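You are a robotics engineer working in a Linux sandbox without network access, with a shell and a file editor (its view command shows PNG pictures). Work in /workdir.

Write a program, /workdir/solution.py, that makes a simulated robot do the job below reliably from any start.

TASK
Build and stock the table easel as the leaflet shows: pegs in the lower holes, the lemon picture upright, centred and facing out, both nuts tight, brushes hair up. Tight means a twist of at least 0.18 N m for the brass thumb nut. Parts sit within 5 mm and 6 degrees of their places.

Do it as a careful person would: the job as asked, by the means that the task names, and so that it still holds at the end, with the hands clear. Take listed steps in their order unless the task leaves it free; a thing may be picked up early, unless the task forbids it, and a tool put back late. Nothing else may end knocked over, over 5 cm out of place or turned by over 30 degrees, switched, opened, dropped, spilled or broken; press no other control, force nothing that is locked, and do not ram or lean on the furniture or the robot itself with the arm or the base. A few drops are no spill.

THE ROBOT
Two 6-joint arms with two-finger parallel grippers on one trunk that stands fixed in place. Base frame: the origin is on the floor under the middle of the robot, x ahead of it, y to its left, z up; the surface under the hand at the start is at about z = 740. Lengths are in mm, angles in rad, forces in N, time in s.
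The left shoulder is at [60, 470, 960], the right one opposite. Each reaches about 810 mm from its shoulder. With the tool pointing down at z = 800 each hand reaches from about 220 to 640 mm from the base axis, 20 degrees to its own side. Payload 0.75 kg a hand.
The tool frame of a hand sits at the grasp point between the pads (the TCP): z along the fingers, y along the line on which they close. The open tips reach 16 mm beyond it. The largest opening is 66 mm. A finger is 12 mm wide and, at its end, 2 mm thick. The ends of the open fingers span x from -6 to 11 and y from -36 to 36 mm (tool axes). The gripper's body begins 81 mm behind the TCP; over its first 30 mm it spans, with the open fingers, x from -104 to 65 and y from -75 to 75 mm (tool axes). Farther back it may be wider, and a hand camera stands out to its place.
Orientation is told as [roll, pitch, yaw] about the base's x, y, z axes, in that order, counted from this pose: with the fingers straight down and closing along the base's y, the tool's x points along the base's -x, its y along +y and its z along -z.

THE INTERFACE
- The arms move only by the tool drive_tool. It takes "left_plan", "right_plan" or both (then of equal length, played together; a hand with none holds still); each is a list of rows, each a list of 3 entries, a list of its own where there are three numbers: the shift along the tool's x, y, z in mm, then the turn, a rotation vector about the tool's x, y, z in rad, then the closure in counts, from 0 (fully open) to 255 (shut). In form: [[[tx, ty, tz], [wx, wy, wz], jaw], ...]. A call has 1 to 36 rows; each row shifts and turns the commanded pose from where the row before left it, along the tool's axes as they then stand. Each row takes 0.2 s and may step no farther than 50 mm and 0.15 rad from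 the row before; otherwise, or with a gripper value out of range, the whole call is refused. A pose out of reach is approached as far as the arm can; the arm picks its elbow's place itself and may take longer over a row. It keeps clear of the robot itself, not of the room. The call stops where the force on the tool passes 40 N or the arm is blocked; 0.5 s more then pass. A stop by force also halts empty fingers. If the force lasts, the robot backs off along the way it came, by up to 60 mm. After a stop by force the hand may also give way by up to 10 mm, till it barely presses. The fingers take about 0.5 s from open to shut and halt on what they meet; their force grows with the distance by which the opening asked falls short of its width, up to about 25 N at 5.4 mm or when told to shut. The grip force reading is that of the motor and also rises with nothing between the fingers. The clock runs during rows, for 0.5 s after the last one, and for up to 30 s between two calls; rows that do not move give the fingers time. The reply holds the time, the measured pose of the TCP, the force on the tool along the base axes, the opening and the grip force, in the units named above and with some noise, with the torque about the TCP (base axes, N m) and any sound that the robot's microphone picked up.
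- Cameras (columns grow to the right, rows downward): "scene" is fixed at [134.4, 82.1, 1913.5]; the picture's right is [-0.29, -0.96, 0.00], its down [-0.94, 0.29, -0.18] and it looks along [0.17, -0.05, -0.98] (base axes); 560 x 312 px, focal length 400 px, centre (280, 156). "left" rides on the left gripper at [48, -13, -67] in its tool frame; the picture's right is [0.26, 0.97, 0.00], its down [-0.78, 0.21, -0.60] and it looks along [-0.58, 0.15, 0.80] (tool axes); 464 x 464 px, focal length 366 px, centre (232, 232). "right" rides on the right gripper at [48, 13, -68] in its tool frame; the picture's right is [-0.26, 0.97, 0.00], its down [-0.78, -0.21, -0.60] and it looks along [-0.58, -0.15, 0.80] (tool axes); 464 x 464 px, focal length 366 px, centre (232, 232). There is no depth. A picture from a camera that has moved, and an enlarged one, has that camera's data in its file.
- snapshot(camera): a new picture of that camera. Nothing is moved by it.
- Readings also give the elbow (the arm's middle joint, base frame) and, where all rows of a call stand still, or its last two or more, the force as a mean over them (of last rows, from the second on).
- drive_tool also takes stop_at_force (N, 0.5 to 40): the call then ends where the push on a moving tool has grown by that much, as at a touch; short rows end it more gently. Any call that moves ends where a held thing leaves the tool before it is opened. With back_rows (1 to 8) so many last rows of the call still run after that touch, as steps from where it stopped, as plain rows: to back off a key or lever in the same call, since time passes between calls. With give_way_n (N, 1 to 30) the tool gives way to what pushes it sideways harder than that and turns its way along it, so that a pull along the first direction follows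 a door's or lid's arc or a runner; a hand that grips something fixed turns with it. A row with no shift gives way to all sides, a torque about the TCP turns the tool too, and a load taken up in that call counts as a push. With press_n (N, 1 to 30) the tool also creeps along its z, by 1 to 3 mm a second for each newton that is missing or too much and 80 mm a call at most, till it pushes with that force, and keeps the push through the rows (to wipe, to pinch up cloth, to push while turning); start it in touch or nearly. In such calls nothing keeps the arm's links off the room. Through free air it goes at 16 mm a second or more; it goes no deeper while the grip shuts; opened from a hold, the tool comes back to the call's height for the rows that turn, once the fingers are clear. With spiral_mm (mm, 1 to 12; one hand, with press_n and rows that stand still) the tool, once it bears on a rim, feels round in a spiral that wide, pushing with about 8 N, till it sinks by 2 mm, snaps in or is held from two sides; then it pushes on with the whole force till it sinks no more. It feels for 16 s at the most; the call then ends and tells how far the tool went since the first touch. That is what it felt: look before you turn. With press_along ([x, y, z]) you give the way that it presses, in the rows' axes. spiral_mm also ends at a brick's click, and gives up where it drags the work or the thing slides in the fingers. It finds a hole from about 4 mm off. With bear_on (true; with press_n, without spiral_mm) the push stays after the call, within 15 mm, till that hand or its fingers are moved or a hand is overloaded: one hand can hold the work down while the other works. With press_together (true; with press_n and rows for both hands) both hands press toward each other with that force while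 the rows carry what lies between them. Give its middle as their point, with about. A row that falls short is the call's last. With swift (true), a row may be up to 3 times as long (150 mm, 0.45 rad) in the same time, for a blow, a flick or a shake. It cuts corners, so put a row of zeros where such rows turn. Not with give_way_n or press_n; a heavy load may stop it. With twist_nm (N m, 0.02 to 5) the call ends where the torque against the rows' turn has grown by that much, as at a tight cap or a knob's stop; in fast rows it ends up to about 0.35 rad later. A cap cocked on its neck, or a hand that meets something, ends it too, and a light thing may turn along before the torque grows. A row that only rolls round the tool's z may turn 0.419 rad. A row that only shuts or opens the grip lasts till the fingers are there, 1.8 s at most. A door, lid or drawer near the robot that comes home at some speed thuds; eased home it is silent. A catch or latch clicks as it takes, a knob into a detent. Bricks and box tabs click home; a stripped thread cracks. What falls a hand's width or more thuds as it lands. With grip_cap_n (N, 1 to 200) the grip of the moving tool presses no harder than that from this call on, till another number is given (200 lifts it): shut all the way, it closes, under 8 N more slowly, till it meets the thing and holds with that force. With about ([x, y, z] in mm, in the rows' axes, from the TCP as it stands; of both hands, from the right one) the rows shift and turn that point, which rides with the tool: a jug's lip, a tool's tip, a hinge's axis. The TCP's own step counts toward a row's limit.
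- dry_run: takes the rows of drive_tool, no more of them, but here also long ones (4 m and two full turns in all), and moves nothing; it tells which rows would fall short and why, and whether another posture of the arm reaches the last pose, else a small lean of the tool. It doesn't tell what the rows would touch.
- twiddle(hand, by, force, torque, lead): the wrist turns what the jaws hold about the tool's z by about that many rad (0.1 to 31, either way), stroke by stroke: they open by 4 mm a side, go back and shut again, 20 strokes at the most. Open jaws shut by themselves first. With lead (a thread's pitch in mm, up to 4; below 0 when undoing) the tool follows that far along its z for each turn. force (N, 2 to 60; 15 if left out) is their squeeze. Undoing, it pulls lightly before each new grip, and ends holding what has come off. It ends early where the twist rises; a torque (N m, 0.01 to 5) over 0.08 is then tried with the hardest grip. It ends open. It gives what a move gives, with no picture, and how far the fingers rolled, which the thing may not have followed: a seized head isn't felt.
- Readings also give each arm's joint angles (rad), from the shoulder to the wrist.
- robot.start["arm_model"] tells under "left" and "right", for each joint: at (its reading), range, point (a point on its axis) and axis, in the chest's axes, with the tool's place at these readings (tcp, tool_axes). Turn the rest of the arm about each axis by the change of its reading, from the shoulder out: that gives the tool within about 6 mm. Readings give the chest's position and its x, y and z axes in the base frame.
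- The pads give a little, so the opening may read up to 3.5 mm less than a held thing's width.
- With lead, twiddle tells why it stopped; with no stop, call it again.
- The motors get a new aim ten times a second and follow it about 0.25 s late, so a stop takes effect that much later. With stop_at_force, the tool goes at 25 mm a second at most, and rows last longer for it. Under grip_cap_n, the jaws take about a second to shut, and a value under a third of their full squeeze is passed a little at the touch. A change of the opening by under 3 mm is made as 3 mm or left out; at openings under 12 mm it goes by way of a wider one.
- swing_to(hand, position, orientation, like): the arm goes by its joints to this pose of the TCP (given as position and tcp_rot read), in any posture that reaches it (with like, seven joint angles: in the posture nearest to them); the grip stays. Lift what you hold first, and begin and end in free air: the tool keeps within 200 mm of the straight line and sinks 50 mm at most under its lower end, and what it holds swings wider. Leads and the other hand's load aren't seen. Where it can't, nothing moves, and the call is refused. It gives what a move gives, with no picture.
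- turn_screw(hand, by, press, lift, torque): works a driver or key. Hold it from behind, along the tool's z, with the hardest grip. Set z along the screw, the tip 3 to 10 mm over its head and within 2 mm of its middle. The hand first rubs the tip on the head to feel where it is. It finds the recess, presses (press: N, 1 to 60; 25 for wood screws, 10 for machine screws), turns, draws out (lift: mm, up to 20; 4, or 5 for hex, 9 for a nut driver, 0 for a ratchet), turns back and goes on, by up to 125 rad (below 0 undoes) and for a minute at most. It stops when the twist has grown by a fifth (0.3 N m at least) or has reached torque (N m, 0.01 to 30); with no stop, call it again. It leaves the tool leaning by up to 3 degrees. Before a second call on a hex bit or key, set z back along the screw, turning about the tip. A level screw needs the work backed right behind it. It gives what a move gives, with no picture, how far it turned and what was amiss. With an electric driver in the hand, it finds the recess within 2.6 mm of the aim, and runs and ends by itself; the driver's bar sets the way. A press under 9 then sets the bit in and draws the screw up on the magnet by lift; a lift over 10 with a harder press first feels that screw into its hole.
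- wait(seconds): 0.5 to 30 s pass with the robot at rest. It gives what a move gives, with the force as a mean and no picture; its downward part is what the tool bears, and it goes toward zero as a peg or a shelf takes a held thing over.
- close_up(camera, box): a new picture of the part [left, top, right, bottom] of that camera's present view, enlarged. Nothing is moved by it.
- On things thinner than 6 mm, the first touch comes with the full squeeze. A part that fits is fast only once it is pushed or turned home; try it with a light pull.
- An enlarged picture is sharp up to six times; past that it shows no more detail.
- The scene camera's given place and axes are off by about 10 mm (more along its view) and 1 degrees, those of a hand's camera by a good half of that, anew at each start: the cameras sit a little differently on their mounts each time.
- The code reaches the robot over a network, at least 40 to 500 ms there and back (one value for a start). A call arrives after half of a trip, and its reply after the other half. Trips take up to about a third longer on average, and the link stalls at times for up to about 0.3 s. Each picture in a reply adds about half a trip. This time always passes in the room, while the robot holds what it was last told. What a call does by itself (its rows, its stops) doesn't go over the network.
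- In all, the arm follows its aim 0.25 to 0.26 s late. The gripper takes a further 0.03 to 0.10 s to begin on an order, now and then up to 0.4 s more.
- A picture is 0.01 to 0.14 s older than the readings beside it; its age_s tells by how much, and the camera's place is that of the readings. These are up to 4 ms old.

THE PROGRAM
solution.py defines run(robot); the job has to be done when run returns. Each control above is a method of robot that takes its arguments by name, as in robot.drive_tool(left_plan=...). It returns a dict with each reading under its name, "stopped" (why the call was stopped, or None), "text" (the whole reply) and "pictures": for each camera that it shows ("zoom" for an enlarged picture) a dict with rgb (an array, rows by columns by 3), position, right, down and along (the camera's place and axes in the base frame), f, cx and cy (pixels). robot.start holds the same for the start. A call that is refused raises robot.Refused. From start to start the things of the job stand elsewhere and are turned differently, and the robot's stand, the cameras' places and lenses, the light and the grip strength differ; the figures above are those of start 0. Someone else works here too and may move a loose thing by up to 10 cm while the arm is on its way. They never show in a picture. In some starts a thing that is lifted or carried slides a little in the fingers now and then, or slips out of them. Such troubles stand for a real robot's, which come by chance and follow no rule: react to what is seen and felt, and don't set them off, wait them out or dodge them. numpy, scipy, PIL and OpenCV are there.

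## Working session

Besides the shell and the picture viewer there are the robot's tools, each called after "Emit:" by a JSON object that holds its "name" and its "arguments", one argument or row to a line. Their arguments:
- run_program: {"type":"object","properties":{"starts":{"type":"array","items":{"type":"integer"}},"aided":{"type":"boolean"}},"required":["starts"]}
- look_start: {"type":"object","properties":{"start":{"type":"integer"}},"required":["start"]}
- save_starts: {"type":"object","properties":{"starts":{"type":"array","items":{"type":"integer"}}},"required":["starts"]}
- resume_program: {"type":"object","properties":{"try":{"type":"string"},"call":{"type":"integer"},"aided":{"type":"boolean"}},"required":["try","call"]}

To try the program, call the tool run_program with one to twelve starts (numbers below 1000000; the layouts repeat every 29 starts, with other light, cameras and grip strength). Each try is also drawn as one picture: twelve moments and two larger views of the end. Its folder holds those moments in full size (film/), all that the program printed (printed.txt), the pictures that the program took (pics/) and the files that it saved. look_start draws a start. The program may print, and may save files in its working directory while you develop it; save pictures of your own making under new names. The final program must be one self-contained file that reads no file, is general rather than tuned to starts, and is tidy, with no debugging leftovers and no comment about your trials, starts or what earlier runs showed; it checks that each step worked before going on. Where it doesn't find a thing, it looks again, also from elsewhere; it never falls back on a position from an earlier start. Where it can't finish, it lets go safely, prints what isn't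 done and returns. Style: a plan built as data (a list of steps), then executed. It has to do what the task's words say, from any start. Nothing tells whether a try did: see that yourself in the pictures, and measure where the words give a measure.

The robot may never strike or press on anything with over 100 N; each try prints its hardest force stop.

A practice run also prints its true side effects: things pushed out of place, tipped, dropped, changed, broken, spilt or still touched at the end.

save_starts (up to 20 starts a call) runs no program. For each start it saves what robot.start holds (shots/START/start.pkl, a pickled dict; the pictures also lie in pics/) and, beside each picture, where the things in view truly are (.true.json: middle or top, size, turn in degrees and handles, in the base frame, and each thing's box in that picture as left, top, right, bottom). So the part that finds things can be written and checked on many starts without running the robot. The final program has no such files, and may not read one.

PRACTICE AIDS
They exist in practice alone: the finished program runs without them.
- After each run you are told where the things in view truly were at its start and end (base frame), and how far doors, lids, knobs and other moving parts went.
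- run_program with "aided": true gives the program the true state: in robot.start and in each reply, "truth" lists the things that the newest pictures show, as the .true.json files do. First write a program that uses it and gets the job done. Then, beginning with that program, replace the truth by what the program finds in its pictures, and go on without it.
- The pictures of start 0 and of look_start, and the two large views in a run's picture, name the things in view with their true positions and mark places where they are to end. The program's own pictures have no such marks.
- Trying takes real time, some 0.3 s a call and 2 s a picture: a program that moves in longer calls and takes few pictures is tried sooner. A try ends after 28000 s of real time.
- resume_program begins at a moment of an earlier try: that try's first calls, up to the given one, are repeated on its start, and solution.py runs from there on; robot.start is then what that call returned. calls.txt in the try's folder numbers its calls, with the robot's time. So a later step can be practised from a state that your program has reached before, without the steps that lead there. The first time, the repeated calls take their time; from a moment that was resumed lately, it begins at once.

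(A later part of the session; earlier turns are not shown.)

Emit:
{"name": "run_program", "arguments": {
  "starts": [20,21,22,23,24,25,26,27,28,18,46,48]
}}

```text
start 20: the program ran to its end; ended at 2925 s after 1266 calls; force stops 0; side effects: none; picture: runs/037_start20/film.png
truly, at the start (base frame, mm): easel upright middle [449.0, 380.0, 747.0], turned -96.0 degrees; ledge peg middle [369.0, -152.0, 763.0], turned 85.0 degrees; easel upright middle [414.0, 446.0, 747.0], turned -91.0 degrees; ledge peg middle [359.0, -193.0, 763.0], turned 102.0 degrees; canvas ledge middle [482.0, 630.0, 750.0], turned 122.0 degrees; small lemon canvas middle [677.0, -66.0, 811.0], turned -63.0 degrees; canvas clamp middle [453.0, -83.0, 750.0], turned 3.0 degrees; easel head rail middle [450.0, 492.0, 747.0], turned -1.0 degrees; teal water cup middle [372.0, 32.0, 768.0], turned 173.0 degrees; little yellow pot middle [323.0, 169.0, 760.0], turned -67.0 degrees; little green pot middle [348.0, -280.0, 760.0], turned -27.0 degrees; short red brush middle [452.0, -287.0, 819.0], turned -96.0 degrees; short blue brush middle [456.0, -247.0, 819.0], turned -96.0 degrees; brass thumb nut middle [266.0, 12.0, 748.0], turned 60.0 degrees; brass thumb nut middle [586.0, -197.0, 748.0], turned -137.0 degrees; easel base middle [514.0, 150.0, 767.0], turned -90.0 degrees
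truly, at the end (base frame, mm): easel upright middle [542.0, 130.0, 889.0], turned -90.0 degrees; ledge peg middle [517.0, 270.0, 816.0], turned 82.0 degrees; easel upright middle [543.0, 270.0, 889.0], turned -90.0 degrees; ledge peg middle [503.0, 132.0, 812.0], turned 56.0 degrees; canvas ledge middle [522.0, 200.0, 831.0], turned -91.0 degrees; small lemon canvas middle [529.0, 197.0, 899.0], turned -91.0 degrees; canvas clamp middle [548.0, 200.0, 964.0], turned -90.0 degrees; easel head rail middle [563.0, 201.0, 998.0], turned 90.0 degrees; teal water cup middle [515.0, 25.0, 788.0], turned -173.0 degrees; little yellow pot middle [463.0, 50.0, 780.0], turned -24.0 degrees; little green pot middle [463.0, 0.0, 780.0], turned -103.0 degrees; short red brush middle [570.0, 50.0, 835.0], turned -121.0 degrees; short blue brush middle [568.0, 0.0, 835.0], turned -85.0 degrees; brass thumb nut middle [564.0, 130.0, 1013.0], turned 98.0 degrees; brass thumb nut middle [565.0, 270.0, 1013.0], turned -119.0 degrees
rail: the left arm cannot go straight there
rail: the left arm was stopped in row 7 (left hand): the held thing left the tool; the commanded pose is now the measured one
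the rail has slipped out of the hand

start 21: the program ran to its end; ended at 2917 s after 1321 calls; force stops 0; side effects: none; picture: runs/037_start21/film.png
truly, at the start (base frame, mm): easel upright middle [449.0, 207.0, 747.0], turned -93.0 degrees; ledge peg middle [434.0, -223.0, 763.0], turned 122.0 degrees; easel upright middle [433.0, 273.0, 747.0], turned -85.0 degrees; ledge peg middle [621.0, -102.0, 763.0], turned -130.0 degrees; canvas ledge middle [447.0, 461.0, 750.0], turned -135.0 degrees; small lemon canvas middle [685.0, -329.0, 811.0], turned -105.0 degrees; canvas clamp middle [365.0, -261.0, 750.0], turned -90.0 degrees; easel head rail middle [409.0, 337.0, 747.0], turned -3.0 degrees; teal water cup middle [297.0, -51.0, 768.0], turned 12.0 degrees; little yellow pot middle [290.0, -177.0, 760.0], turned 34.0 degrees; little green pot middle [311.0, -329.0, 760.0], turned 90.0 degrees; short red brush middle [495.0, -369.0, 819.0], turned -90.0 degrees; short blue brush middle [495.0, -329.0, 819.0], turned -90.0 degrees; brass thumb nut middle [385.0, -2.0, 748.0], turned 3.0 degrees; brass thumb nut middle [313.0, -443.0, 748.0], turned 117.0 degrees; peg holder middle [495.0, -309.0, 752.0], turned -90.0 degrees
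truly, at the end (base frame, mm): easel upright middle [543.0, 120.0, 889.0], turned -90.0 degrees; ledge peg middle [505.0, 121.0, 813.0], turned -92.0 degrees; easel upright middle [542.0, -19.0, 889.0], turned -90.0 degrees; ledge peg middle [503.0, -18.0, 812.0], turned -106.0 degrees; canvas ledge middle [521.0, 50.0, 829.0], turned -90.0 degrees; small lemon canvas middle [528.0, 49.0, 898.0], turned -90.0 degrees; canvas clamp middle [548.0, 50.0, 962.0], turned -90.0 degrees; easel head rail middle [563.0, 51.0, 998.0], turned -90.0 degrees; teal water cup middle [515.0, -124.0, 788.0], turned -20.0 degrees; little yellow pot middle [463.0, -99.0, 780.0], turned 66.0 degrees; little green pot middle [462.0, -148.0, 780.0], turned 102.0 degrees; short red brush middle [569.0, -100.0, 835.0], turned -100.0 degrees; short blue brush middle [569.0, -150.0, 835.0], turned -112.0 degrees; brass thumb nut middle [565.0, 120.0, 1013.0], turned -37.0 degrees; brass thumb nut middle [564.0, -20.0, 1013.0], turned 9.0 degrees
nut 1: the right arm was stopped in row 17 (right hand): the held thing left the tool; the commanded pose is now the measured one
nut 2: the nut 2 is not where it was
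nut 2: the nut 2 is not where it was

start 22: the program ran to its end; ended at 725 s after 312 calls; force stops 0; side effects: none; picture: runs/037_start22/film.png
truly, at the start (base frame, mm): easel upright middle [502.0, 411.0, 747.0], turned -92.0 degrees; ledge peg middle [410.0, 110.0, 763.0], turned -10.0 degrees; easel upright middle [447.0, 464.0, 747.0], turned -95.0 degrees; ledge peg middle [412.0, -88.0, 763.0], turned -67.0 degrees; canvas ledge middle [551.0, 692.0, 750.0], turned -118.0 degrees; small lemon canvas middle [686.0, -21.0, 811.0], turned -119.0 degrees; canvas clamp middle [407.0, -35.0, 750.0], turned 2.0 degrees; easel head rail middle [505.0, 537.0, 747.0], turned 0.0 degrees; teal water cup middle [381.0, -241.0, 768.0], turned -5.0 degrees; little yellow pot middle [379.0, -333.0, 760.0], turned -24.0 degrees; little green pot middle [312.0, 148.0, 760.0], turned -87.0 degrees; short red brush middle [469.0, -225.0, 819.0], turned -90.0 degrees; short blue brush middle [469.0, -185.0, 819.0], turned -90.0 degrees; brass thumb nut middle [628.0, -138.0, 748.0], turned 25.0 degrees; brass thumb nut middle [302.0, -231.0, 748.0], turned 148.0 degrees; peg holder middle [469.0, -165.0, 752.0], turned -90.0 degrees
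truly, at the end (base frame, mm): easel upright middle [542.0, 320.0, 889.0], turned -90.0 degrees; ledge peg middle [516.0, 180.0, 816.0], turned -108.0 degrees; easel upright middle [542.0, 180.0, 889.0], turned -90.0 degrees; ledge peg middle [516.0, 320.0, 816.0], turned 116.0 degrees; canvas ledge middle [374.0, 331.0, 750.0], turned -104.0 degrees; small lemon canvas middle [686.0, -21.0, 811.0], turned -119.0 degrees; canvas clamp middle [407.0, -35.0, 750.0], turned 2.0 degrees; easel head rail middle [505.0, 537.0, 747.0], turned 0.0 degrees; teal water cup middle [381.0, -241.0, 768.0], turned -5.0 degrees; little yellow pot middle [379.0, -333.0, 760.0], turned -24.0 degrees; little green pot middle [312.0, 148.0, 760.0], turned -87.0 degrees; short red brush middle [469.0, -225.0, 819.0], turned -90.0 degrees; short blue brush middle [469.0, -185.0, 819.0], turned -90.0 degrees; brass thumb nut middle [628.0, -138.0, 748.0], turned 25.0 degrees; brass thumb nut middle [302.0, -231.0, 748.0], turned 148.0 degrees
upright 1: the upright 1 is not where it was
upright 1: the upright 1 is not where it was
ledge: the left arm was stopped in row 8 (left hand): the held thing left the tool; the commanded pose is now the measured one
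the ledge has slipped out of the hand
ledge: there is no way to grasp the ledge
ledge: there is no way to grasp the ledge
ledge: there is no way to grasp the ledge
ledge: there is no way to grasp the ledge
ledge: there is no way to grasp the ledge
ledge: there is no way to grasp the ledge
ledge: there is no way to grasp the ledge
ledge: there is no way to grasp the ledge
GAVE UP the ledge could not be put in its place

start 23: the program ran to its end; ended at 3032 s after 1408 calls; force stops 0; side effects: none; picture: runs/037_start23/film.png
truly, at the start (base frame, mm): easel upright middle [460.0, 313.0, 747.0], turned -91.0 degrees; ledge peg middle [423.0, 82.0, 763.0], turned 88.0 degrees; easel upright middle [498.0, 363.0, 747.0], turned -89.0 degrees; ledge peg middle [454.0, -39.0, 763.0], turned -12.0 degrees; canvas ledge middle [463.0, 596.0, 750.0], turned 29.0 degrees; small lemon canvas middle [720.0, -241.0, 811.0], turned -83.0 degrees; canvas clamp middle [421.0, -141.0, 750.0], turned -1.0 degrees; easel head rail middle [439.0, 466.0, 747.0], turned 9.0 degrees; teal water cup middle [310.0, -373.0, 768.0], turned -115.0 degrees; little yellow pot middle [433.0, -395.0, 760.0], turned 14.0 degrees; little green pot middle [360.0, 88.0, 760.0], turned 158.0 degrees; short red brush middle [489.0, -331.0, 819.0], turned -89.0 degrees; short blue brush middle [489.0, -291.0, 819.0], turned -89.0 degrees; brass thumb nut middle [360.0, -263.0, 748.0], turned 30.0 degrees; brass thumb nut middle [417.0, 25.0, 748.0], turned 25.0 degrees; easel base middle [564.0, 100.0, 767.0], turned -90.0 degrees
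truly, at the end (base frame, mm): easel upright middle [592.0, 220.0, 889.0], turned -90.0 degrees; ledge peg middle [567.0, 220.0, 816.0], turned -83.0 degrees; easel upright middle [592.0, 80.0, 889.0], turned -90.0 degrees; ledge peg middle [566.0, 81.0, 816.0], turned -97.0 degrees; canvas ledge middle [572.0, 150.0, 832.0], turned -90.0 degrees; small lemon canvas middle [579.0, 151.0, 901.0], turned -90.0 degrees; canvas clamp middle [598.0, 150.0, 966.0], turned -90.0 degrees; easel head rail middle [613.0, 151.0, 998.0], turned -90.0 degrees; teal water cup middle [565.0, -25.0, 788.0], turned 149.0 degrees; little yellow pot middle [512.0, 1.0, 780.0], turned 10.0 degrees; little green pot middle [513.0, -50.0, 780.0], turned 129.0 degrees; short red brush middle [619.0, 0.0, 835.0], turned -84.0 degrees; short blue brush middle [619.0, -49.0, 835.0], turned -17.0 degrees; brass thumb nut middle [614.0, 220.0, 1013.0], turned -77.0 degrees; brass thumb nut middle [614.0, 80.0, 1013.0], turned 81.0 degrees

start 24: the program ran to its end; ended at 3155 s after 1386 calls; force stops 0; side effects: ez brush blue is still touched; picture: runs/037_start24/film.png
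truly, at the start (base frame, mm): easel upright middle [453.0, 225.0, 747.0], turned -85.0 degrees; ledge peg middle [401.0, -190.0, 763.0], turned 84.0 degrees; easel upright middle [450.0, 280.0, 747.0], turned -90.0 degrees; ledge peg middle [379.0, -79.0, 763.0], turned -127.0 degrees; canvas ledge middle [465.0, 369.0, 750.0], turned 159.0 degrees; small lemon canvas middle [550.0, -285.0, 811.0], turned -95.0 degrees; canvas clamp middle [402.0, -244.0, 750.0], turned 2.0 degrees; easel head rail middle [461.0, 533.0, 747.0], turned -147.0 degrees; teal water cup middle [381.0, -473.0, 768.0], turned 94.0 degrees; little yellow pot middle [358.0, -326.0, 760.0], turned -158.0 degrees; little green pot middle [352.0, -24.0, 760.0], turned 127.0 degrees; short red brush middle [466.0, -467.0, 819.0], turned -89.0 degrees; short blue brush middle [465.0, -427.0, 819.0], turned -89.0 degrees; brass thumb nut middle [653.0, -432.0, 748.0], turned -141.0 degrees; brass thumb nut middle [289.0, -167.0, 748.0], turned 159.0 degrees; peg holder middle [465.0, -407.0, 752.0], turned -89.0 degrees
truly, at the end (base frame, mm): ledge peg middle [518.0, -20.0, 816.0], turned -86.0 degrees; easel upright middle [543.0, -20.0, 889.0], turned -90.0 degrees; canvas ledge middle [524.0, 51.0, 831.0], turned -90.0 degrees; small lemon canvas middle [530.0, 53.0, 899.0], turned -90.0 degrees; canvas clamp middle [550.0, 50.0, 964.0], turned -90.0 degrees; easel head rail middle [564.0, 51.0, 998.0], turned 90.0 degrees; teal water cup middle [516.0, -124.0, 788.0], turned 81.0 degrees; little yellow pot middle [463.0, -99.0, 780.0], turned -106.0 degrees; little green pot middle [462.0, -150.0, 780.0], turned 106.0 degrees; short red brush middle [570.0, -100.0, 835.0], turned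 -86.0 degrees; short blue brush middle [570.0, -150.0, 937.0], turned -10.0 degrees; brass thumb nut middle [565.0, -20.0, 1013.0], turned -61.0 degrees; brass thumb nut middle [567.0, 120.0, 1013.0], turned 58.0 degrees; canvas holder middle [548.0, -285.0, 752.0], turned -95.0 degrees; easel base middle [516.0, 0.0, 767.0], turned -91.0 degrees; peg holder middle [465.0, -408.0, 752.0], turned -89.0 degrees
cup: the cup does not go in
CRASH TimeoutError('watchdog')

start 25: the program ran to its end; ended at 718 s after 355 calls; force stops 0; side effects: ez canvas is still touched; picture: runs/037_start25/film.png
truly, at the start (base frame, mm): easel upright middle [500.0, 426.0, 747.0], turned -97.0 degrees; easel upright middle [478.0, 511.0, 747.0], turned -93.0 degrees; ledge peg middle [456.0, 238.0, 763.0], turned -68.0 degrees; canvas ledge middle [487.0, 666.0, 750.0], turned 169.0 degrees; small lemon canvas middle [607.0, -163.0, 811.0], turned -73.0 degrees; canvas clamp middle [359.0, 173.0, 750.0], turned 91.0 degrees; easel head rail middle [525.0, 573.0, 747.0], turned 172.0 degrees; teal water cup middle [376.0, -110.0, 768.0], turned -134.0 degrees; little yellow pot middle [494.0, -37.0, 760.0], turned -62.0 degrees; little green pot middle [396.0, -288.0, 760.0], turned -95.0 degrees; short red brush middle [491.0, -237.0, 819.0], turned -99.0 degrees; brass thumb nut middle [429.0, 8.0, 748.0], turned 17.0 degrees; brass thumb nut middle [696.0, -169.0, 748.0], turned 69.0 degrees; peg holder middle [500.0, -178.0, 752.0], turned -99.0 degrees; easel base middle [564.0, 200.0, 767.0], turned -90.0 degrees; canvas holder middle [607.0, -163.0, 752.0], turned -73.0 degrees
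truly, at the end (base frame, mm): easel upright middle [591.0, 320.0, 889.0], turned -90.0 degrees; easel upright middle [591.0, 180.0, 889.0], turned -90.0 degrees; ledge peg middle [566.0, 321.0, 816.0], turned 101.0 degrees; canvas ledge middle [571.0, 251.0, 833.0], turned -90.0 degrees; small lemon canvas middle [356.0, 194.0, 927.0], turned -78.0 degrees; canvas clamp middle [359.0, 173.0, 750.0], turned 91.0 degrees; easel head rail middle [525.0, 573.0, 747.0], turned 172.0 degrees; teal water cup middle [376.0, -110.0, 768.0], turned -134.0 degrees; little yellow pot middle [494.0, -37.0, 760.0], turned -62.0 degrees; little green pot middle [396.0, -288.0, 760.0], turned -95.0 degrees; brass thumb nut middle [429.0, 8.0, 748.0], turned 17.0 degrees; brass thumb nut middle [696.0, -169.0, 748.0], turned 69.0 degrees; easel base middle [564.0, 200.0, 767.0], turned -90.0 degrees; peg holder middle [500.0, -178.0, 752.0], turned -99.0 degrees; canvas holder middle [600.0, -166.0, 752.0], turned -72.0 degrees
CRASH IndexError('index 0 is out of bounds for axis 0 with size 0')

start 26: the program ran to its end; ended at 1244 s after 736 calls; force stops 0; side effects: none; picture: runs/037_start26/film.png
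truly, at the start (base frame, mm): easel upright middle [490.0, 327.0, 747.0], turned -88.0 degrees; ledge peg middle [449.0, 40.0, 763.0], turned 48.0 degrees; easel upright middle [494.0, 401.0, 747.0], turned -80.0 degrees; canvas ledge middle [448.0, 500.0, 750.0], turned 171.0 degrees; small lemon canvas middle [695.0, -191.0, 811.0], turned -116.0 degrees; canvas clamp middle [476.0, -134.0, 750.0], turned 3.0 degrees; easel head rail middle [381.0, 178.0, 747.0], turned 52.0 degrees; teal water cup middle [520.0, -440.0, 768.0], turned 169.0 degrees; little yellow pot middle [438.0, -341.0, 760.0], turned 114.0 degrees; little green pot middle [390.0, -256.0, 760.0], turned 82.0 degrees; short red brush middle [508.0, -330.0, 819.0], turned -95.0 degrees; short blue brush middle [512.0, -290.0, 819.0], turned -95.0 degrees; brass thumb nut middle [340.0, -157.0, 748.0], turned 39.0 degrees; brass thumb nut middle [373.0, -414.0, 748.0], turned 133.0 degrees; peg holder middle [514.0, -270.0, 752.0], turned -95.0 degrees; easel base middle [564.0, 100.0, 767.0], turned -90.0 degrees
truly, at the end (base frame, mm): easel upright middle [593.0, 80.0, 889.0], turned -90.0 degrees; easel upright middle [594.0, 220.0, 889.0], turned -90.0 degrees; canvas ledge middle [573.0, 149.0, 832.0], turned -90.0 degrees; small lemon canvas middle [580.0, 148.0, 901.0], turned -90.0 degrees; canvas clamp middle [608.0, 150.0, 994.0], turned -90.0 degrees; easel head rail middle [381.0, 178.0, 747.0], turned 52.0 degrees; teal water cup middle [520.0, -440.0, 768.0], turned 169.0 degrees; little yellow pot middle [438.0, -341.0, 760.0], turned 114.0 degrees; little green pot middle [390.0, -256.0, 760.0], turned 82.0 degrees; short red brush middle [508.0, -330.0, 819.0], turned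 -95.0 degrees; short blue brush middle [512.0, -290.0, 819.0], turned -95.0 degrees; brass thumb nut middle [340.0, -157.0, 748.0], turned 39.0 degrees; brass thumb nut middle [373.0, -414.0, 748.0], turned 133.0 degrees; easel base middle [565.0, 100.0, 767.0], turned -90.0 degrees; leaflet middle [790.0, 445.0, 873.0], turned -85.0 degrees
peg 1: the peg 1 is not where it was
clamp: the clamp does not go in
clamp: the clamp does not go in
clamp: the clamp cannot be brought there as it is held
clamp: the clamp does not go in
clamp: the clamp does not go in
clamp: the clamp cannot be brought there as it is held
clamp: the clamp does not go in
clamp: the clamp does not go in
clamp: the clamp cannot be brought there as it is held
GAVE UP the clamp could not be put in its place
the clamp cannot be brought there as it is held

start 27: the program ran to its end; ended at 2904 s after 1336 calls; force stops 0; side effects: none; picture: runs/037_start27/film.png
truly, at the start (base frame, mm): easel upright middle [478.0, 307.0, 747.0], turned -89.0 degrees; ledge peg middle [577.0, -280.0, 763.0], turned -48.0 degrees; easel upright middle [483.0, 381.0, 747.0], turned -82.0 degrees; ledge peg middle [396.0, 99.0, 763.0], turned 99.0 degrees; canvas ledge middle [428.0, 620.0, 750.0], turned -19.0 degrees; small lemon canvas middle [673.0, -183.0, 811.0], turned -121.0 degrees; canvas clamp middle [380.0, -148.0, 750.0], turned -2.0 degrees; easel head rail middle [440.0, 474.0, 747.0], turned -18.0 degrees; teal water cup middle [327.0, -371.0, 768.0], turned 159.0 degrees; little yellow pot middle [387.0, 38.0, 760.0], turned -50.0 degrees; little green pot middle [354.0, -61.0, 760.0], turned -82.0 degrees; short red brush middle [479.0, -337.0, 819.0], turned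 -94.0 degrees; short blue brush middle [482.0, -297.0, 819.0], turned -94.0 degrees; brass thumb nut middle [376.0, -274.0, 748.0], turned -47.0 degrees; brass thumb nut middle [262.0, -27.0, 748.0], turned -110.0 degrees; peg holder middle [484.0, -277.0, 752.0], turned -94.0 degrees
truly, at the end (base frame, mm): easel upright middle [542.0, 81.0, 889.0], turned -90.0 degrees; easel upright middle [542.0, 220.0, 889.0], turned -90.0 degrees; ledge peg middle [516.0, 220.0, 816.0], turned -61.0 degrees; canvas ledge middle [522.0, 150.0, 832.0], turned -90.0 degrees; small lemon canvas middle [529.0, 150.0, 901.0], turned -90.0 degrees; canvas clamp middle [548.0, 150.0, 965.0], turned -90.0 degrees; easel head rail middle [562.0, 150.0, 998.0], turned -90.0 degrees; teal water cup middle [516.0, -25.0, 788.0], turned 8.0 degrees; little yellow pot middle [463.0, 1.0, 780.0], turned -55.0 degrees; little green pot middle [463.0, -49.0, 780.0], turned -88.0 degrees; short red brush middle [569.0, 0.0, 835.0], turned -127.0 degrees; short blue brush middle [569.0, -49.0, 835.0], turned -133.0 degrees; brass thumb nut middle [564.0, 219.0, 1013.0], turned -31.0 degrees; brass thumb nut middle [564.0, 81.0, 1013.0], turned -38.0 degrees

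start 28: the program ran to its end; ended at 2568 s after 1003 calls; force stops 0; side effects: none; picture: runs/037_start28/film.png
truly, at the start (base frame, mm): easel upright middle [502.0, 237.0, 747.0], turned -91.0 degrees; easel upright middle [477.0, 287.0, 747.0], turned -88.0 degrees; ledge peg middle [671.0, -149.0, 763.0], turned -162.0 degrees; canvas ledge middle [543.0, 402.0, 750.0], turned -144.0 degrees; small lemon canvas middle [692.0, -336.0, 811.0], turned -95.0 degrees; canvas clamp middle [327.0, -10.0, 750.0], turned 112.0 degrees; easel head rail middle [343.0, 441.0, 747.0], turned -129.0 degrees; teal water cup middle [303.0, -459.0, 768.0], turned -101.0 degrees; little yellow pot middle [384.0, -323.0, 760.0], turned 103.0 degrees; little green pot middle [394.0, -535.0, 760.0], turned -93.0 degrees; short red brush middle [486.0, -422.0, 819.0], turned -89.0 degrees; short blue brush middle [485.0, -382.0, 819.0], turned -89.0 degrees; brass thumb nut middle [641.0, -98.0, 748.0], turned -69.0 degrees; brass thumb nut middle [389.0, -260.0, 748.0], turned -153.0 degrees; easel base middle [514.0, 0.0, 767.0], turned -90.0 degrees; peg holder middle [484.0, -362.0, 752.0], turned -89.0 degrees
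truly, at the end (base frame, mm): easel upright middle [542.0, -20.0, 889.0], turned -90.0 degrees; easel upright middle [542.0, 120.0, 889.0], turned -90.0 degrees; canvas ledge middle [522.0, 51.0, 832.0], turned -90.0 degrees; small lemon canvas middle [528.0, 52.0, 901.0], turned -90.0 degrees; canvas clamp middle [547.0, 50.0, 966.0], turned -90.0 degrees; easel head rail middle [562.0, 50.0, 998.0], turned -90.0 degrees; teal water cup middle [303.0, -459.0, 768.0], turned -101.0 degrees; little yellow pot middle [384.0, -323.0, 760.0], turned 103.0 degrees; little green pot middle [394.0, -535.0, 760.0], turned -93.0 degrees; short red brush middle [486.0, -422.0, 819.0], turned -89.0 degrees; short blue brush middle [485.0, -382.0, 819.0], turned -89.0 degrees; brass thumb nut middle [641.0, -98.0, 748.0], turned -69.0 degrees; brass thumb nut middle [564.0, -20.0, 1013.0], turned -80.0 degrees
upright 2: the upright 2 is not where it was
upright 2: the upright 2 is not where it was
peg 2: the right arm cannot go straight there
nut 2: there is no way to grasp the nut 2
nut 2: there is no way to grasp the nut 2
nut 2: there is no way to grasp the nut 2
nut 2: there is no way to grasp the nut 2
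nut 2: there is no way to grasp the nut 2
nut 2: there is no way to grasp the nut 2
nut 2: there is no way to grasp the nut 2
nut 2: there is no way to grasp the nut 2
nut 2: there is no way to grasp the nut 2
GAVE UP the nut 2 could not be put in its place

start 18: the program ran to its end; ended at 532 s after 254 calls; force stops 0; side effects: none; picture: runs/037_start18/film.png
truly, at the start (base frame, mm): easel upright middle [416.0, 372.0, 747.0], turned -86.0 degrees; easel upright middle [394.0, 426.0, 747.0], turned -89.0 degrees; ledge peg middle [317.0, -348.0, 763.0], turned -37.0 degrees; canvas ledge middle [372.0, 627.0, 750.0], turned -41.0 degrees; small lemon canvas middle [543.0, -179.0, 811.0], turned -96.0 degrees; canvas clamp middle [362.0, -97.0, 750.0], turned -12.0 degrees; easel head rail middle [362.0, 502.0, 747.0], turned -177.0 degrees; teal water cup middle [349.0, -291.0, 768.0], turned -8.0 degrees; little yellow pot middle [322.0, -206.0, 760.0], turned 60.0 degrees; little green pot middle [270.0, 232.0, 760.0], turned -97.0 degrees; short red brush middle [440.0, -313.0, 819.0], turned -87.0 degrees; short blue brush middle [438.0, -273.0, 819.0], turned -87.0 degrees; brass thumb nut middle [290.0, -8.0, 748.0], turned 161.0 degrees; brass thumb nut middle [322.0, 47.0, 748.0], turned -32.0 degrees; peg holder middle [437.0, -253.0, 752.0], turned -87.0 degrees; canvas holder middle [543.0, -179.0, 752.0], turned -96.0 degrees
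truly, at the end (base frame, mm): easel upright middle [492.0, 130.0, 889.0], turned -90.0 degrees; ledge peg middle [466.0, 130.0, 816.0], turned 89.0 degrees; easel upright middle [492.0, 270.0, 889.0], turned -90.0 degrees; canvas ledge middle [372.0, 627.0, 750.0], turned -41.0 degrees; small lemon canvas middle [452.0, -381.0, 805.0], turned -165.0 degrees; canvas clamp middle [362.0, -97.0, 750.0], turned -12.0 degrees; easel head rail middle [362.0, 502.0, 747.0], turned -177.0 degrees; teal water cup middle [349.0, -291.0, 768.0], turned -8.0 degrees; little yellow pot middle [322.0, -206.0, 760.0], turned 60.0 degrees; little green pot middle [270.0, 232.0, 760.0], turned -97.0 degrees; short red brush middle [440.0, -313.0, 819.0], turned -87.0 degrees; short blue brush middle [438.0, -273.0, 819.0], turned -87.0 degrees; brass thumb nut middle [290.0, -8.0, 748.0], turned 161.0 degrees; brass thumb nut middle [322.0, 47.0, 748.0], turned -32.0 degrees
peg 2: the peg 2 is not where it was
peg 2: the peg 2 is not where it was
peg 2: the peg 2 is not where it was
peg 2: the peg 2 is not where it was
peg 2: the peg 2 is not where it was
peg 2: the peg 2 is not where it was
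peg 2: the peg 2 is not where it was
peg 2: the peg 2 is not where it was
peg 2: the peg 2 is not where it was
GAVE UP the peg 2 could not be put in its place

start 46: the program ran to its end; ended at 2636 s after 1205 calls; force stops 0; side effects: none; picture: runs/037_start46/film.png
truly, at the start (base frame, mm): easel upright middle [391.0, 315.0, 747.0], turned -88.0 degrees; ledge peg middle [407.0, -149.0, 763.0], turned 118.0 degrees; easel upright middle [496.0, 388.0, 747.0], turned -94.0 degrees; ledge peg middle [341.0, -89.0, 763.0], turned -139.0 degrees; canvas ledge middle [544.0, 585.0, 750.0], turned 122.0 degrees; small lemon canvas middle [649.0, -216.0, 811.0], turned -55.0 degrees; canvas clamp middle [340.0, 123.0, 750.0], turned -68.0 degrees; easel head rail middle [505.0, 438.0, 747.0], turned 2.0 degrees; teal water cup middle [377.0, -273.0, 768.0], turned 81.0 degrees; little yellow pot middle [302.0, -360.0, 760.0], turned 54.0 degrees; little green pot middle [383.0, -15.0, 760.0], turned 129.0 degrees; short red brush middle [491.0, -343.0, 819.0], turned -80.0 degrees; short blue brush middle [484.0, -304.0, 819.0], turned -80.0 degrees; brass thumb nut middle [319.0, -174.0, 748.0], turned 140.0 degrees; peg holder middle [481.0, -284.0, 752.0], turned -80.0 degrees; canvas holder middle [649.0, -216.0, 752.0], turned -55.0 degrees
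truly, at the end (base frame, mm): easel upright middle [542.0, 81.0, 889.0], turned -90.0 degrees; ledge peg middle [504.0, 79.0, 813.0], turned 90.0 degrees; easel upright middle [542.0, 220.0, 889.0], turned -90.0 degrees; ledge peg middle [504.0, 221.0, 813.0], turned 89.0 degrees; canvas ledge middle [520.0, 151.0, 829.0], turned -90.0 degrees; small lemon canvas middle [528.0, 151.0, 898.0], turned -90.0 degrees; canvas clamp middle [547.0, 151.0, 962.0], turned -90.0 degrees; easel head rail middle [562.0, 151.0, 998.0], turned -90.0 degrees; teal water cup middle [515.0, -24.0, 788.0], turned 172.0 degrees; little yellow pot middle [462.0, 1.0, 780.0], turned -27.0 degrees; little green pot middle [462.0, -50.0, 780.0], turned 118.0 degrees; short red brush middle [569.0, 0.0, 835.0], turned -76.0 degrees; short blue brush middle [569.0, -49.0, 835.0], turned -137.0 degrees; brass thumb nut middle [564.0, 220.0, 1013.0], turned 17.0 degrees; brass thumb nut middle [564.0, 82.0, 1013.0], turned -124.0 degrees

start 48: the program ran to its end; ended at 3156 s after 1500 calls; force stops 0; side effects: none; picture: runs/037_start48/film.png
truly, at the start (base frame, mm): easel upright middle [437.0, 310.0, 747.0], turned -90.0 degrees; ledge peg middle [269.0, -369.0, 763.0], turned -96.0 degrees; easel upright middle [437.0, 374.0, 747.0], turned -86.0 degrees; canvas ledge middle [367.0, 578.0, 750.0], turned -93.0 degrees; small lemon canvas middle [558.0, -218.0, 811.0], turned -60.0 degrees; canvas clamp middle [385.0, -137.0, 750.0], turned -9.0 degrees; easel head rail middle [511.0, 474.0, 747.0], turned -20.0 degrees; teal water cup middle [337.0, -352.0, 768.0], turned -5.0 degrees; little yellow pot middle [301.0, -263.0, 760.0], turned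 -106.0 degrees; little green pot middle [744.0, -269.0, 760.0], turned 107.0 degrees; short red brush middle [447.0, -365.0, 819.0], turned -85.0 degrees; short blue brush middle [444.0, -326.0, 819.0], turned -85.0 degrees; brass thumb nut middle [354.0, -426.0, 748.0], turned 151.0 degrees; brass thumb nut middle [725.0, -198.0, 748.0], turned 157.0 degrees; peg holder middle [442.0, -306.0, 752.0], turned -85.0 degrees; canvas holder middle [558.0, -218.0, 752.0], turned -60.0 degrees
truly, at the end (base frame, mm): easel upright middle [543.0, 220.0, 889.0], turned -90.0 degrees; ledge peg middle [504.0, 219.0, 813.0], turned 104.0 degrees; easel upright middle [542.0, 80.0, 889.0], turned -90.0 degrees; ledge peg middle [504.0, 82.0, 813.0], turned 60.0 degrees; canvas ledge middle [521.0, 150.0, 829.0], turned -90.0 degrees; small lemon canvas middle [528.0, 150.0, 898.0], turned -90.0 degrees; canvas clamp middle [548.0, 149.0, 962.0], turned -90.0 degrees; easel head rail middle [563.0, 151.0, 998.0], turned -90.0 degrees; teal water cup middle [515.0, -24.0, 788.0], turned -174.0 degrees; little yellow pot middle [462.0, 0.0, 780.0], turned 63.0 degrees; little green pot middle [462.0, -49.0, 780.0], turned -162.0 degrees; short red brush middle [569.0, 0.0, 835.0], turned -79.0 degrees; short blue brush middle [569.0, -50.0, 835.0], turned 1.0 degrees; brass thumb nut middle [565.0, 220.0, 1013.0], turned 77.0 degrees; brass thumb nut middle [564.0, 80.0, 1013.0], turned -47.0 degrees
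clamp: the clamp does not go in
clamp: the clamp does not go in
ASTRAY clamp
```

```bash
cd /workdir; cat v/m2.txt; cat lg.sh; for s in 20 21 22 23 24 25 26 27 28 18 46 48; do tail -1 runs/037_start$s/log.txt; done; cat src/i_skills.py
```

```text
16|[514. 200.]|room L2> 86s|upr L1|upr L2|peg L1|peg L2|led L12>L7|can R9/0.35^L1|cla L2|rai L3|nut {there is no way to grasp the nut 1}{there is no way to grasp the nut 1}{there is no way to grasp the nut 1}{there is no way to grasp the nut 1}{there is no way to grasp the nut 1}{there is no way to grasp the nut 1}{there is no way to grasp the nut 1}{there is no way to grasp the nut 1}{there is no way to grasp the nut 1}FAIL(the nut 1 could not be put in its place)|nut L2.0|nut R5>L1|nut L2.0|can |gre L1|yel R3|cup L1|red R4|blu R1|end |cpu|131|rows|6003|518|356
19|[512.55 104.94]|room R0/0.15> 21s|upr L1|upr L1|peg R1|peg R9>L2|led L5|can R10^L3|cla R5>L1|rai L3|nut R10>L1|nut L1.7|nut R5>L1|nut L2.0|can |gre R5|yel R2|cup R1|red R0|blu R0|end |cpu|54|rows|8089|674|407
17|[512.26 102.32]|room |upr L1|upr L1|peg L0|peg L1|led L11>L5|can R10/0.25^L4|cla L3|rai L4|nut L1|nut L1.7|nut L2|nut L2.0|can |gre R1|yel R2|cup R1|red R0|blu R0|end |cpu|55|rows|7575|619|386
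9|[514. 150.]|?peg 2|room  41s|upr L1|upr L2|peg R5|peg L1|led L7 21s|can R9/0.25^L0 20s|cla R5>L1|rai L3|nut R5>L1|nut L2.0 17s|nut R5>L1 17s|nut L2.4 19s|can |gre R2 45s|yel R2|cup R1|red R1|blu R0|end |cpu|266|rows|7799|639|388
10|[514. 150.]|?peg 2|room  98s|upr L1|upr L2|peg L0|peg L2|led L11>L6 22s|can R9^L1 15s|cla R7>L2|rai L2|nut R5>L1|nut L2.0|nut L1|nut L2.4|can |gre R2 31s|yel R3|cup R1|red R1|blu R0|end |cpu|272|rows|7487|615|387
11|[564.  50.]|room L4> 93s|upr L1|upr L1|peg R1|peg L1|led L14>L9|can R6|cla R8^L1|rai R8^L1|nut R5>L1|nut L1.1|nut R5>L1|nut L1.7|can |gre R1|yel R2|cup R0|red R0|blu R0|end |cpu|134|rows|8721|736|427
12|[464. -50.]|room |upr L3|upr L1|peg R0|peg R1|led L10^R2|can R1|cla L1|rai L5|nut R2|nut R2.0|nut R2|nut L2.0|can |gre R1|yel R1|cup R0|red R0|blu R0|end |cpu|52|rows|7471|601|377
14|[514. 150.]|room  15s|upr L1|upr L2|peg R3|peg L0|led L10|can R9/0.35^L0|cla L3|rai L2|nut L3|nut L2.0|nut R5>L1|nut L2.4|can |gre R2|yel L2|cup R1|red R1|blu R0|end |cpu|48|rows|7399|590|377
#!/bin/bash
# lg.sh RUN_startS lo hi [width]: log between calls
awk -v lo=$2 -v hi=$3 '{c=substr($1,2)+0; if(c>=lo&&c<=hi&&$0!~/CHECKPOINT|  found |   jolt /){$2="";print}}' runs/$1/log.txt | sed 's/-0\.00/0/g;s/0\.00/0/g' | cut -c1-${4:-170}
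c1266 p477 END wall 5131 cpu 251
c1321 p468 END wall 5109 cpu 241
c312 p125 END wall 1567 cpu 260
c1408 p494 END wall 5000 cpu 264
c1386 p489 END wall 5305 cpu 381
c355 p158 END wall 1475 cpu 143
c736 p390 END wall 2547 cpu 228
c1336 p479 END wall 4975 cpu 239
c1003 p364 END wall 4317 cpu 422
c254 p103 END wall 1147 cpu 137
c1205 p456 END wall 4693 cpu 228
c1500 p561 END wall 5191 cpu 270


# ---------------------------------------------------------------- taking things and leaving them

GRIPS = {'peg': 20, 'cup': 10, 'yellow pot': 15, 'green pot': 15, 'red brush': 15, 'blue brush': 15}


def raised(T, height):
    return shift(0, 0, height) @ T


def travel_to(arm, tool):
    q = inverse(arm.side, tool)
    if slack(q) < -0.05:
        raise Trouble(f'the {arm.name} arm does not reach there')
    travel(arm, q)


def hold(arm, thing, grasp):
    """Lets a thing ride on the tool, centred and squared up by the fingers."""
    step, pad = gap(arm.T, thing.T @ grasp) * (1, 0, 1, 0, 1, 0), arm.T @ shift(PAD)
    thing.put(nudge(arm.T, step) @ inv(grasp), [2, 1.5, 2, 0.03, 0.05, 0.03], arm.joints, pad)
    arm.load, thing.handled = thing, True
    thing.play = thing.covariance([4, 0.5, 4, 0.03, 0.1, 0.03], pad)


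def see_load(arm):
    """Measures how a thing sits in the hand."""
    for share in (2, 3, 0):
        seen = arm.world.look(arm.camera, [arm.load])[arm.load]
        note('held', seen, arm.load.quality, arm.width, gap(inv(arm.load.local), arm.grasp) * (1, 1, 1, 57, 57, 57))
        if seen is not False:
            break
        arm.load.loosen(share)


def withdraw(arm, opening):
    arm.load = None
    arm.open(opening)
    arm.go(backed(arm.T, RETREAT), 20)


def take(thing, carry):
    """Grasps a thing, from where it rests or from the other hand, and lifts it."""
    arm, world, pick, planned = carry.arm, carry.arm.world, carry.pick, thing.T
    giver, grasp, lying = world.holder_of(thing), inv(planned) @ pick.tool, thing.parent is None
    approach = forked(pick.lean) @ grasp
    note('take', thing.name, arm.name, carry.cost, 'lean', pick.lean, 'open', pick.opening, 'pad', move(grasp, PAD), 'along', grasp[:3, 2], carry.target.kind)
    arm.grasp = grasp  # note
    if not giver:
        park(world.other(arm))
    arm.open(pick.opening)
    travel_to(arm, backed(planned @ approach, HOVER))
    seen = scan(arm).get(thing)
    note('hover', seen, thing.quality, thing.found and gap(planned, thing.T))
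    if giver and not seen:
        thing.loosen(2)
        see_load(giver)
        seen = scan(arm).get(thing)
    if not seen or np.abs(thing.T @ approach - planned @ approach).max() > 15:
        raise Trouble(f'the {thing.name} is not where it was')
    arm.go(backed(thing.T @ approach, 25), 20)
    seen = world.look(arm.camera, [thing])
    note('near', seen[thing], thing.quality, gap(planned, thing.T))
    if seen[thing] is False and thing.quality < 0.35:
        arm.go(backed(arm.T, HOVER - 25), 20)
        raise Trouble(f'the {thing.name} is not where it was')
    arm.settle(thing.T @ approach, -6 * arm.T[:3, 2])
    note('at', gap(arm.T, thing.T @ approach))
    if pick.lean:
        arm.go(thing.T @ tipped(pick.lean) @ grasp, 4)
        arm.shut(6)
    arm.shut(GRIPS.get(thing.kind, 200))
    note('shut', arm.width, carry.width, gap(arm.T, thing.T @ tipped(pick.lean) @ grasp))
    if not -5 < arm.width - carry.width < 2.5:
        withdraw(arm, pick.opening)
        raise Trouble(f'the {thing.name} was not grasped well')
    world.relocate(thing, thing.T @ tipped(pick.lean))
    hold(arm, thing, grasp)
    if giver:
        withdraw(giver, giver.width + 20)
    elif lying:
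        arm.go(shift(35 * (thing.T[:3, 2] if pick.lean else Z)) @ arm.T, 10)
    see_load(arm)


def set_down(arm, target):
    """Brings what a hand holds to a place on the table, or holds it out for the other hand."""
    world, thing, station = arm.world, arm.load, station_for(arm, target)
    park(world.other(arm))
    if target.kind == 'aloft':
        travel_to(arm, station.tool)
        see_load(arm)
        return
    spot = station.tool @ thing.local
    spot = raised(spot, TABLE_Z - thing.shape.bottom(spot))
    travel_to(arm, raised(station.tool, 30))
    scan(arm)
    arm.settle(raised(spot, 4) @ inv(thing.local), 6 * Z)
    arm.go(raised(spot, -1.5) @ inv(thing.local), 2, touching=True)
    note('down', gap(thing.T, spot))
    spot[:2, 3] = thing.T[:2, 3]
    thing.put(spot, [2, 2, 0.2, 0.003, 0.003, 0.03])
    thing.play = None
    withdraw(arm, station.opening)
    seen = scan(arm)
    note('left', seen.get(thing), thing.quality, thing.found and gap(thing.T, spot))


# ---------------------------------------------------------------- fitting things in

@dataclass
class Step:
    """A thing, the skill that fits it, and its place in a frame on the base. It is free at clear mm out of its
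    place, meets the base or the posts at entry mm, and may then be off sideways by the leeway. It is brought
    in leaning forward by the slant and then turned by the stroke, and may end up askew by lean degrees."""
    thing: str
    skill: type
    frame: np.ndarray
    place: np.ndarray
    clear: float
    entry: float
    leeway: float
    posts: tuple = ()
    out: tuple = (0, 0, 1)
    slant: float = 0.0
    stroke: float = 0.0
    lean: float = 5.5

    def way(self, world):
        return (world['base'].T @ self.frame)[:3, :3] @ unit(self.out)

    def on_posts(self, world, lift):
        """Where the posts pass the thing when it is that far out: as they should stand, and as they do."""
        height = min(self.place[2, 3] + lift * self.out[2], STUD_TOP)
        return (np.array([move(world['base'].T @ EASEL, (0, POSTS[name], height)) for name in self.posts]),
                np.array([move(world[name].T, height * Z) for name in self.posts]))

    def aim(self, world, lift=0.0, drawn=0.7):
        """The thing's pose on its way in. The posts have play, and a thing that slides on them draws them upright."""
        T = shift(lift * self.way(world)) @ world['base'].T @ self.frame @ self.place @ turn(Y, -self.slant)
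        if not self.posts:
            return T
        ideal, actual = self.on_posts(world, lift)
        actual += (ideal - actual) * np.clip((self.entry - 20 - lift) / 30, 0, drawn)
        if len(self.posts) > 1:
            twist = swing(ideal[1] - ideal[0], actual[1] - actual[0])
        else:
            twist = swing((world['base'].T @ EASEL)[:3, 2], world[self.posts[0]].T[:3, 2])
        return shift(actual.mean(0)) @ twist @ shift(-ideal.mean(0)) @ T

    def lift(self, world):
        """How far the thing is out of its place, along its way in."""
        return (world[self.thing].T[:3, 3] - self.aim(world)[:3, 3]) @ self.way(world)

    def home(self, world):
        return self.aim(world) @ turn(Y, self.slant)

    def mouths(self, world, lift):
        """The things that it goes into or onto, each with the point where it meets them."""
        if not self.posts:
            return {world['base']: self.aim(world, max(lift, self.entry))[:3, 3]}
        return dict(zip([world[name] for name in self.posts], self.on_posts(world, lift)[1]))

    def target(self, world):
        way = unit(self.aim(world, self.clear)[:3, 3] - self.aim(world)[:3, 3])
        return Target(self.aim(world), way, self.clear, stroke=self.stroke)

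    def sits(self, world, within=4.5):
        """Whether the thing is in its place."""
        thing = world[self.thing]
        homes = self.aim(world, drawn=0) @ turn(Y, self.slant) @ symmetries(thing.shape, 180)
        lean = np.degrees(Rotation.from_matrix((inv(thing.T) @ homes)[:, :3, :3]).magnitude().min())
        note('astray', thing.name, (thing.T[:3, 3] - homes[0, :3, 3]) @ (world['base'].T @ self.frame)[:3, :3], lean)
        return norm(thing.T[:3, 3] - homes[0, :3, 3]) < within and lean < self.lean


def foresee(observer, q, thing, mouths):
    """How well a thing's place against some mouths would be known after a look from a posture."""
    world, belief, joints = observer.world, observer.world.belief, observer.joints
    before = belief.state()
    joints.moved(q - joints.errors[0])
    for each in [thing, *mouths]:
        line = outline(world.lenses[observer.name], observer.camera.T, each.shape, each.T, world.backdrop([each]), 100)
        if line and len(line.slopes) > 25:
            information = line.slopes.T @ line.weights(np.ones(len(line.slopes))) @ line.slopes
            belief.P = belief.narrowed(relative(each, observer.camera), information)
    slopes = np.vstack([(adjoint(shift(-point)) @ (thing.slopes() - host.slopes()))[:3] for host, point in mouths.items()])
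    variance = np.sum(slopes @ belief.P * slopes) / len(mouths)
    belief.restore(before)
    return np.sqrt(variance)


def post_observer(observer, thing, mouths, beside=()):
    """Takes a camera to where it sees most of a thing at some mouths and is not in the way."""
    if observer.width < 50 and arm_clearance(observer, observer.q[None], observer.world.obstacles(observer), WIDEST)[0] > 5:
        observer.open(WIDEST)
    postures = viewpoints(observer, np.mean(list(mouths.values()), 0), (160, 400), (0.2, 1.6), 8000)[:200]
    postures = postures[arm_clearance(observer, postures, observer.world.obstacles(observer) + list(beside)) > 20][:30]
    doubts = [foresee(observer, q, thing, mouths) for q in postures]
    note('views', len(postures), np.sort(doubts)[:4])
    if not reach_any(observer, postures[np.argsort(doubts)], 15):
        raise Trouble(f'the {thing.name} cannot be watched')


class Fitting:
    """One hand brings a thing into its place while the other hand's camera watches."""

    def __init__(self, world, step):
        self.world, self.step, self.thing, self.arm = world, step, world[step.thing], fetch(world, step)
        self.observer, target = world.other(self.arm), step.target(world)
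        station = station_for(self.arm, target)
        self.opening, self.spin = station.opening, inv(target.T) @ station.tool @ self.thing.local
        self.things = [self.thing, *step.mouths(self.world, 0)] + [self.world['base']] * bool(step.posts)

    def tool(self, lift):
        return self.step.aim(self.world, lift) @ self.spin @ inv(self.thing.local)

    @property
    def lift(self):
        return self.step.lift(self.world)

    def miss(self):
        """How far the thing is off its way in, sideways at the mouths and in its turn."""
        error = self.step.aim(self.world, self.lift) @ self.spin @ inv(self.thing.T)
        points = np.array(list(self.step.mouths(self.world, self.lift).values()))
        tilt = norm(Rotation.from_matrix(error[:3, :3]).as_rotvec())
        return max(norm(move(error, points) - points).max(), tilt * 20)

    def room_needed(self):
        return [part for lift in np.linspace(0, self.step.clear, 5) for part in hand_at(self.arm, self.tool(lift), WIDEST)]

    def post_observer(self):
        post_observer(self.observer, self.thing, self.step.mouths(self.world, self.lift), self.room_needed())

    def watch(self, wide=False):
        """Measures the thing and what it goes onto with both cameras. True if the observer saw the thing."""
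        world, camera = self.world, self.observer.camera
        mouths = self.step.mouths(world, max(self.lift, 0)).values()
        pictures = [world.picture(camera)] if wide else []
        pictures += [world.picture(camera, point + box(*[(-28, 28)] * 3)) for point in mouths]
        seen = world.study(pictures + [world.picture(self.arm.camera)], self.things[::-1])
        note('watch lift %.1f miss %.2f' % (self.lift, self.miss()), self.report(), [each.quality for each in self.things], ''.join({True: '+', False: 'x', None: '-'}[s] for s in seen[self.thing]))
        return any(seen[self.thing][:-1])

    def report(self):  # note
        return gap(self.step.aim(self.world, self.lift), self.thing.T @ inv(self.spin)) * (1, 1, 1, 57, 57, 57)  # note

    def watch_anew(self):
        for _ in range(3):
            self.post_observer()
            if self.watch(wide=True):
                return True
            self.thing.loosen()
        return False

    def align(self):
        """Brings the thing just short of the mouths."""
        for _ in range(4):
            self.arm.run_up(self.tool(self.step.entry + 2.5), 7 * self.step.way(self.world))
            if self.miss() < self.step.leeway:
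                break
        note('  align', _ + 1, self.lift, self.miss())

    def push(self, lift, pace=4.0):
        self.arm.go(self.tool(lift), pace, touching=True)
        note('push', lift, self.lift, self.arm.excess() * 1000)
        for each in self.things:
            each.loosen(0.2 if each in (self.thing, self.world['base']) else 1)

    def bear_on(self):
        self.push(self.step.entry - 5.5, 2)

    def enter(self):
        """Tries the thing against the mouths until it goes in a little."""
        for attempt in range(9):
            self.align()
            if (attempt % 3 == 2 or not self.watch()) and not self.watch_anew():
                break
            if self.miss() > self.step.leeway:
                self.align()
            self.bear_on()
            if self.lift < self.step.entry - 3:
                self.watch()
                if self.lift < self.step.entry - 2.5:
                    return True
        return False

    def sink(self):
        """Moves the thing along its way in, piece by piece. False if it gets stuck."""
        stalls, piece = 0, 14
        while self.lift > 1.2 and stalls < (3 if self.lift > 2.2 else 1):
            before = self.lift
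            self.push(max(before - piece, -2))
            if not self.watch(wide=True):
                self.watch_anew()
            stalls, piece = (stalls + 1, 7) if self.lift > before - 1 else (0, 28)
        return self.lift < 3

    def begin(self):
        """Brings the thing before its place, unless it is on its way in already."""
        if self.miss() > 5 or self.lift > self.step.clear:
            park(self.observer)
            travel_to(self.arm, self.tool(self.step.clear))
            self.thing.loosen(0.3)
            self.world.look(self.arm.camera, self.things)
        if not self.watch_anew():
            raise Trouble(f'the {self.thing.name} is not seen in the hand')

    def rest(self):
        thing, slant = self.thing, self.step.slant
        thing.put(thing.T @ turn(Y, slant), doubt(1, 0.015), self.world['base'])
        thing.play = thing.covariance([0.3, 0.3, 0.1, 0.008, 0.008 + slant / 3, 0.015], shift(move(thing.T, 18 * Z)))
        if self.step.posts:
            thing.play += thing.covariance([0, 0, 0, 0.006, 0.008, 0], self.world['base'].T @ EASEL @ shift(18 * Z))

    def leave(self):
        self.rest()
        withdraw(self.arm, self.opening)
        if not self.watch(wide=True) and not self.watch_anew():
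            self.thing.lose()
            raise Trouble(f'the {self.thing.name} is not seen in its place')

    def check(self):
        if not self.step.sits(self.world, 4.5 + 2.5 * (self.thing.kind == 'canvas')):
            raise Trouble(f'the {self.thing.name} does not sit in its place')

    def run(self):
        self.begin()
        try:
            if not ((self.lift < self.step.entry - 3 or self.enter()) and self.sink()):
                raise Trouble(f'the {self.thing.name} does not go in')
        except Trouble:
            self.arm.go(self.tool(self.step.clear), 6, touching=True)
            raise
        self.leave()
        self.check()
```

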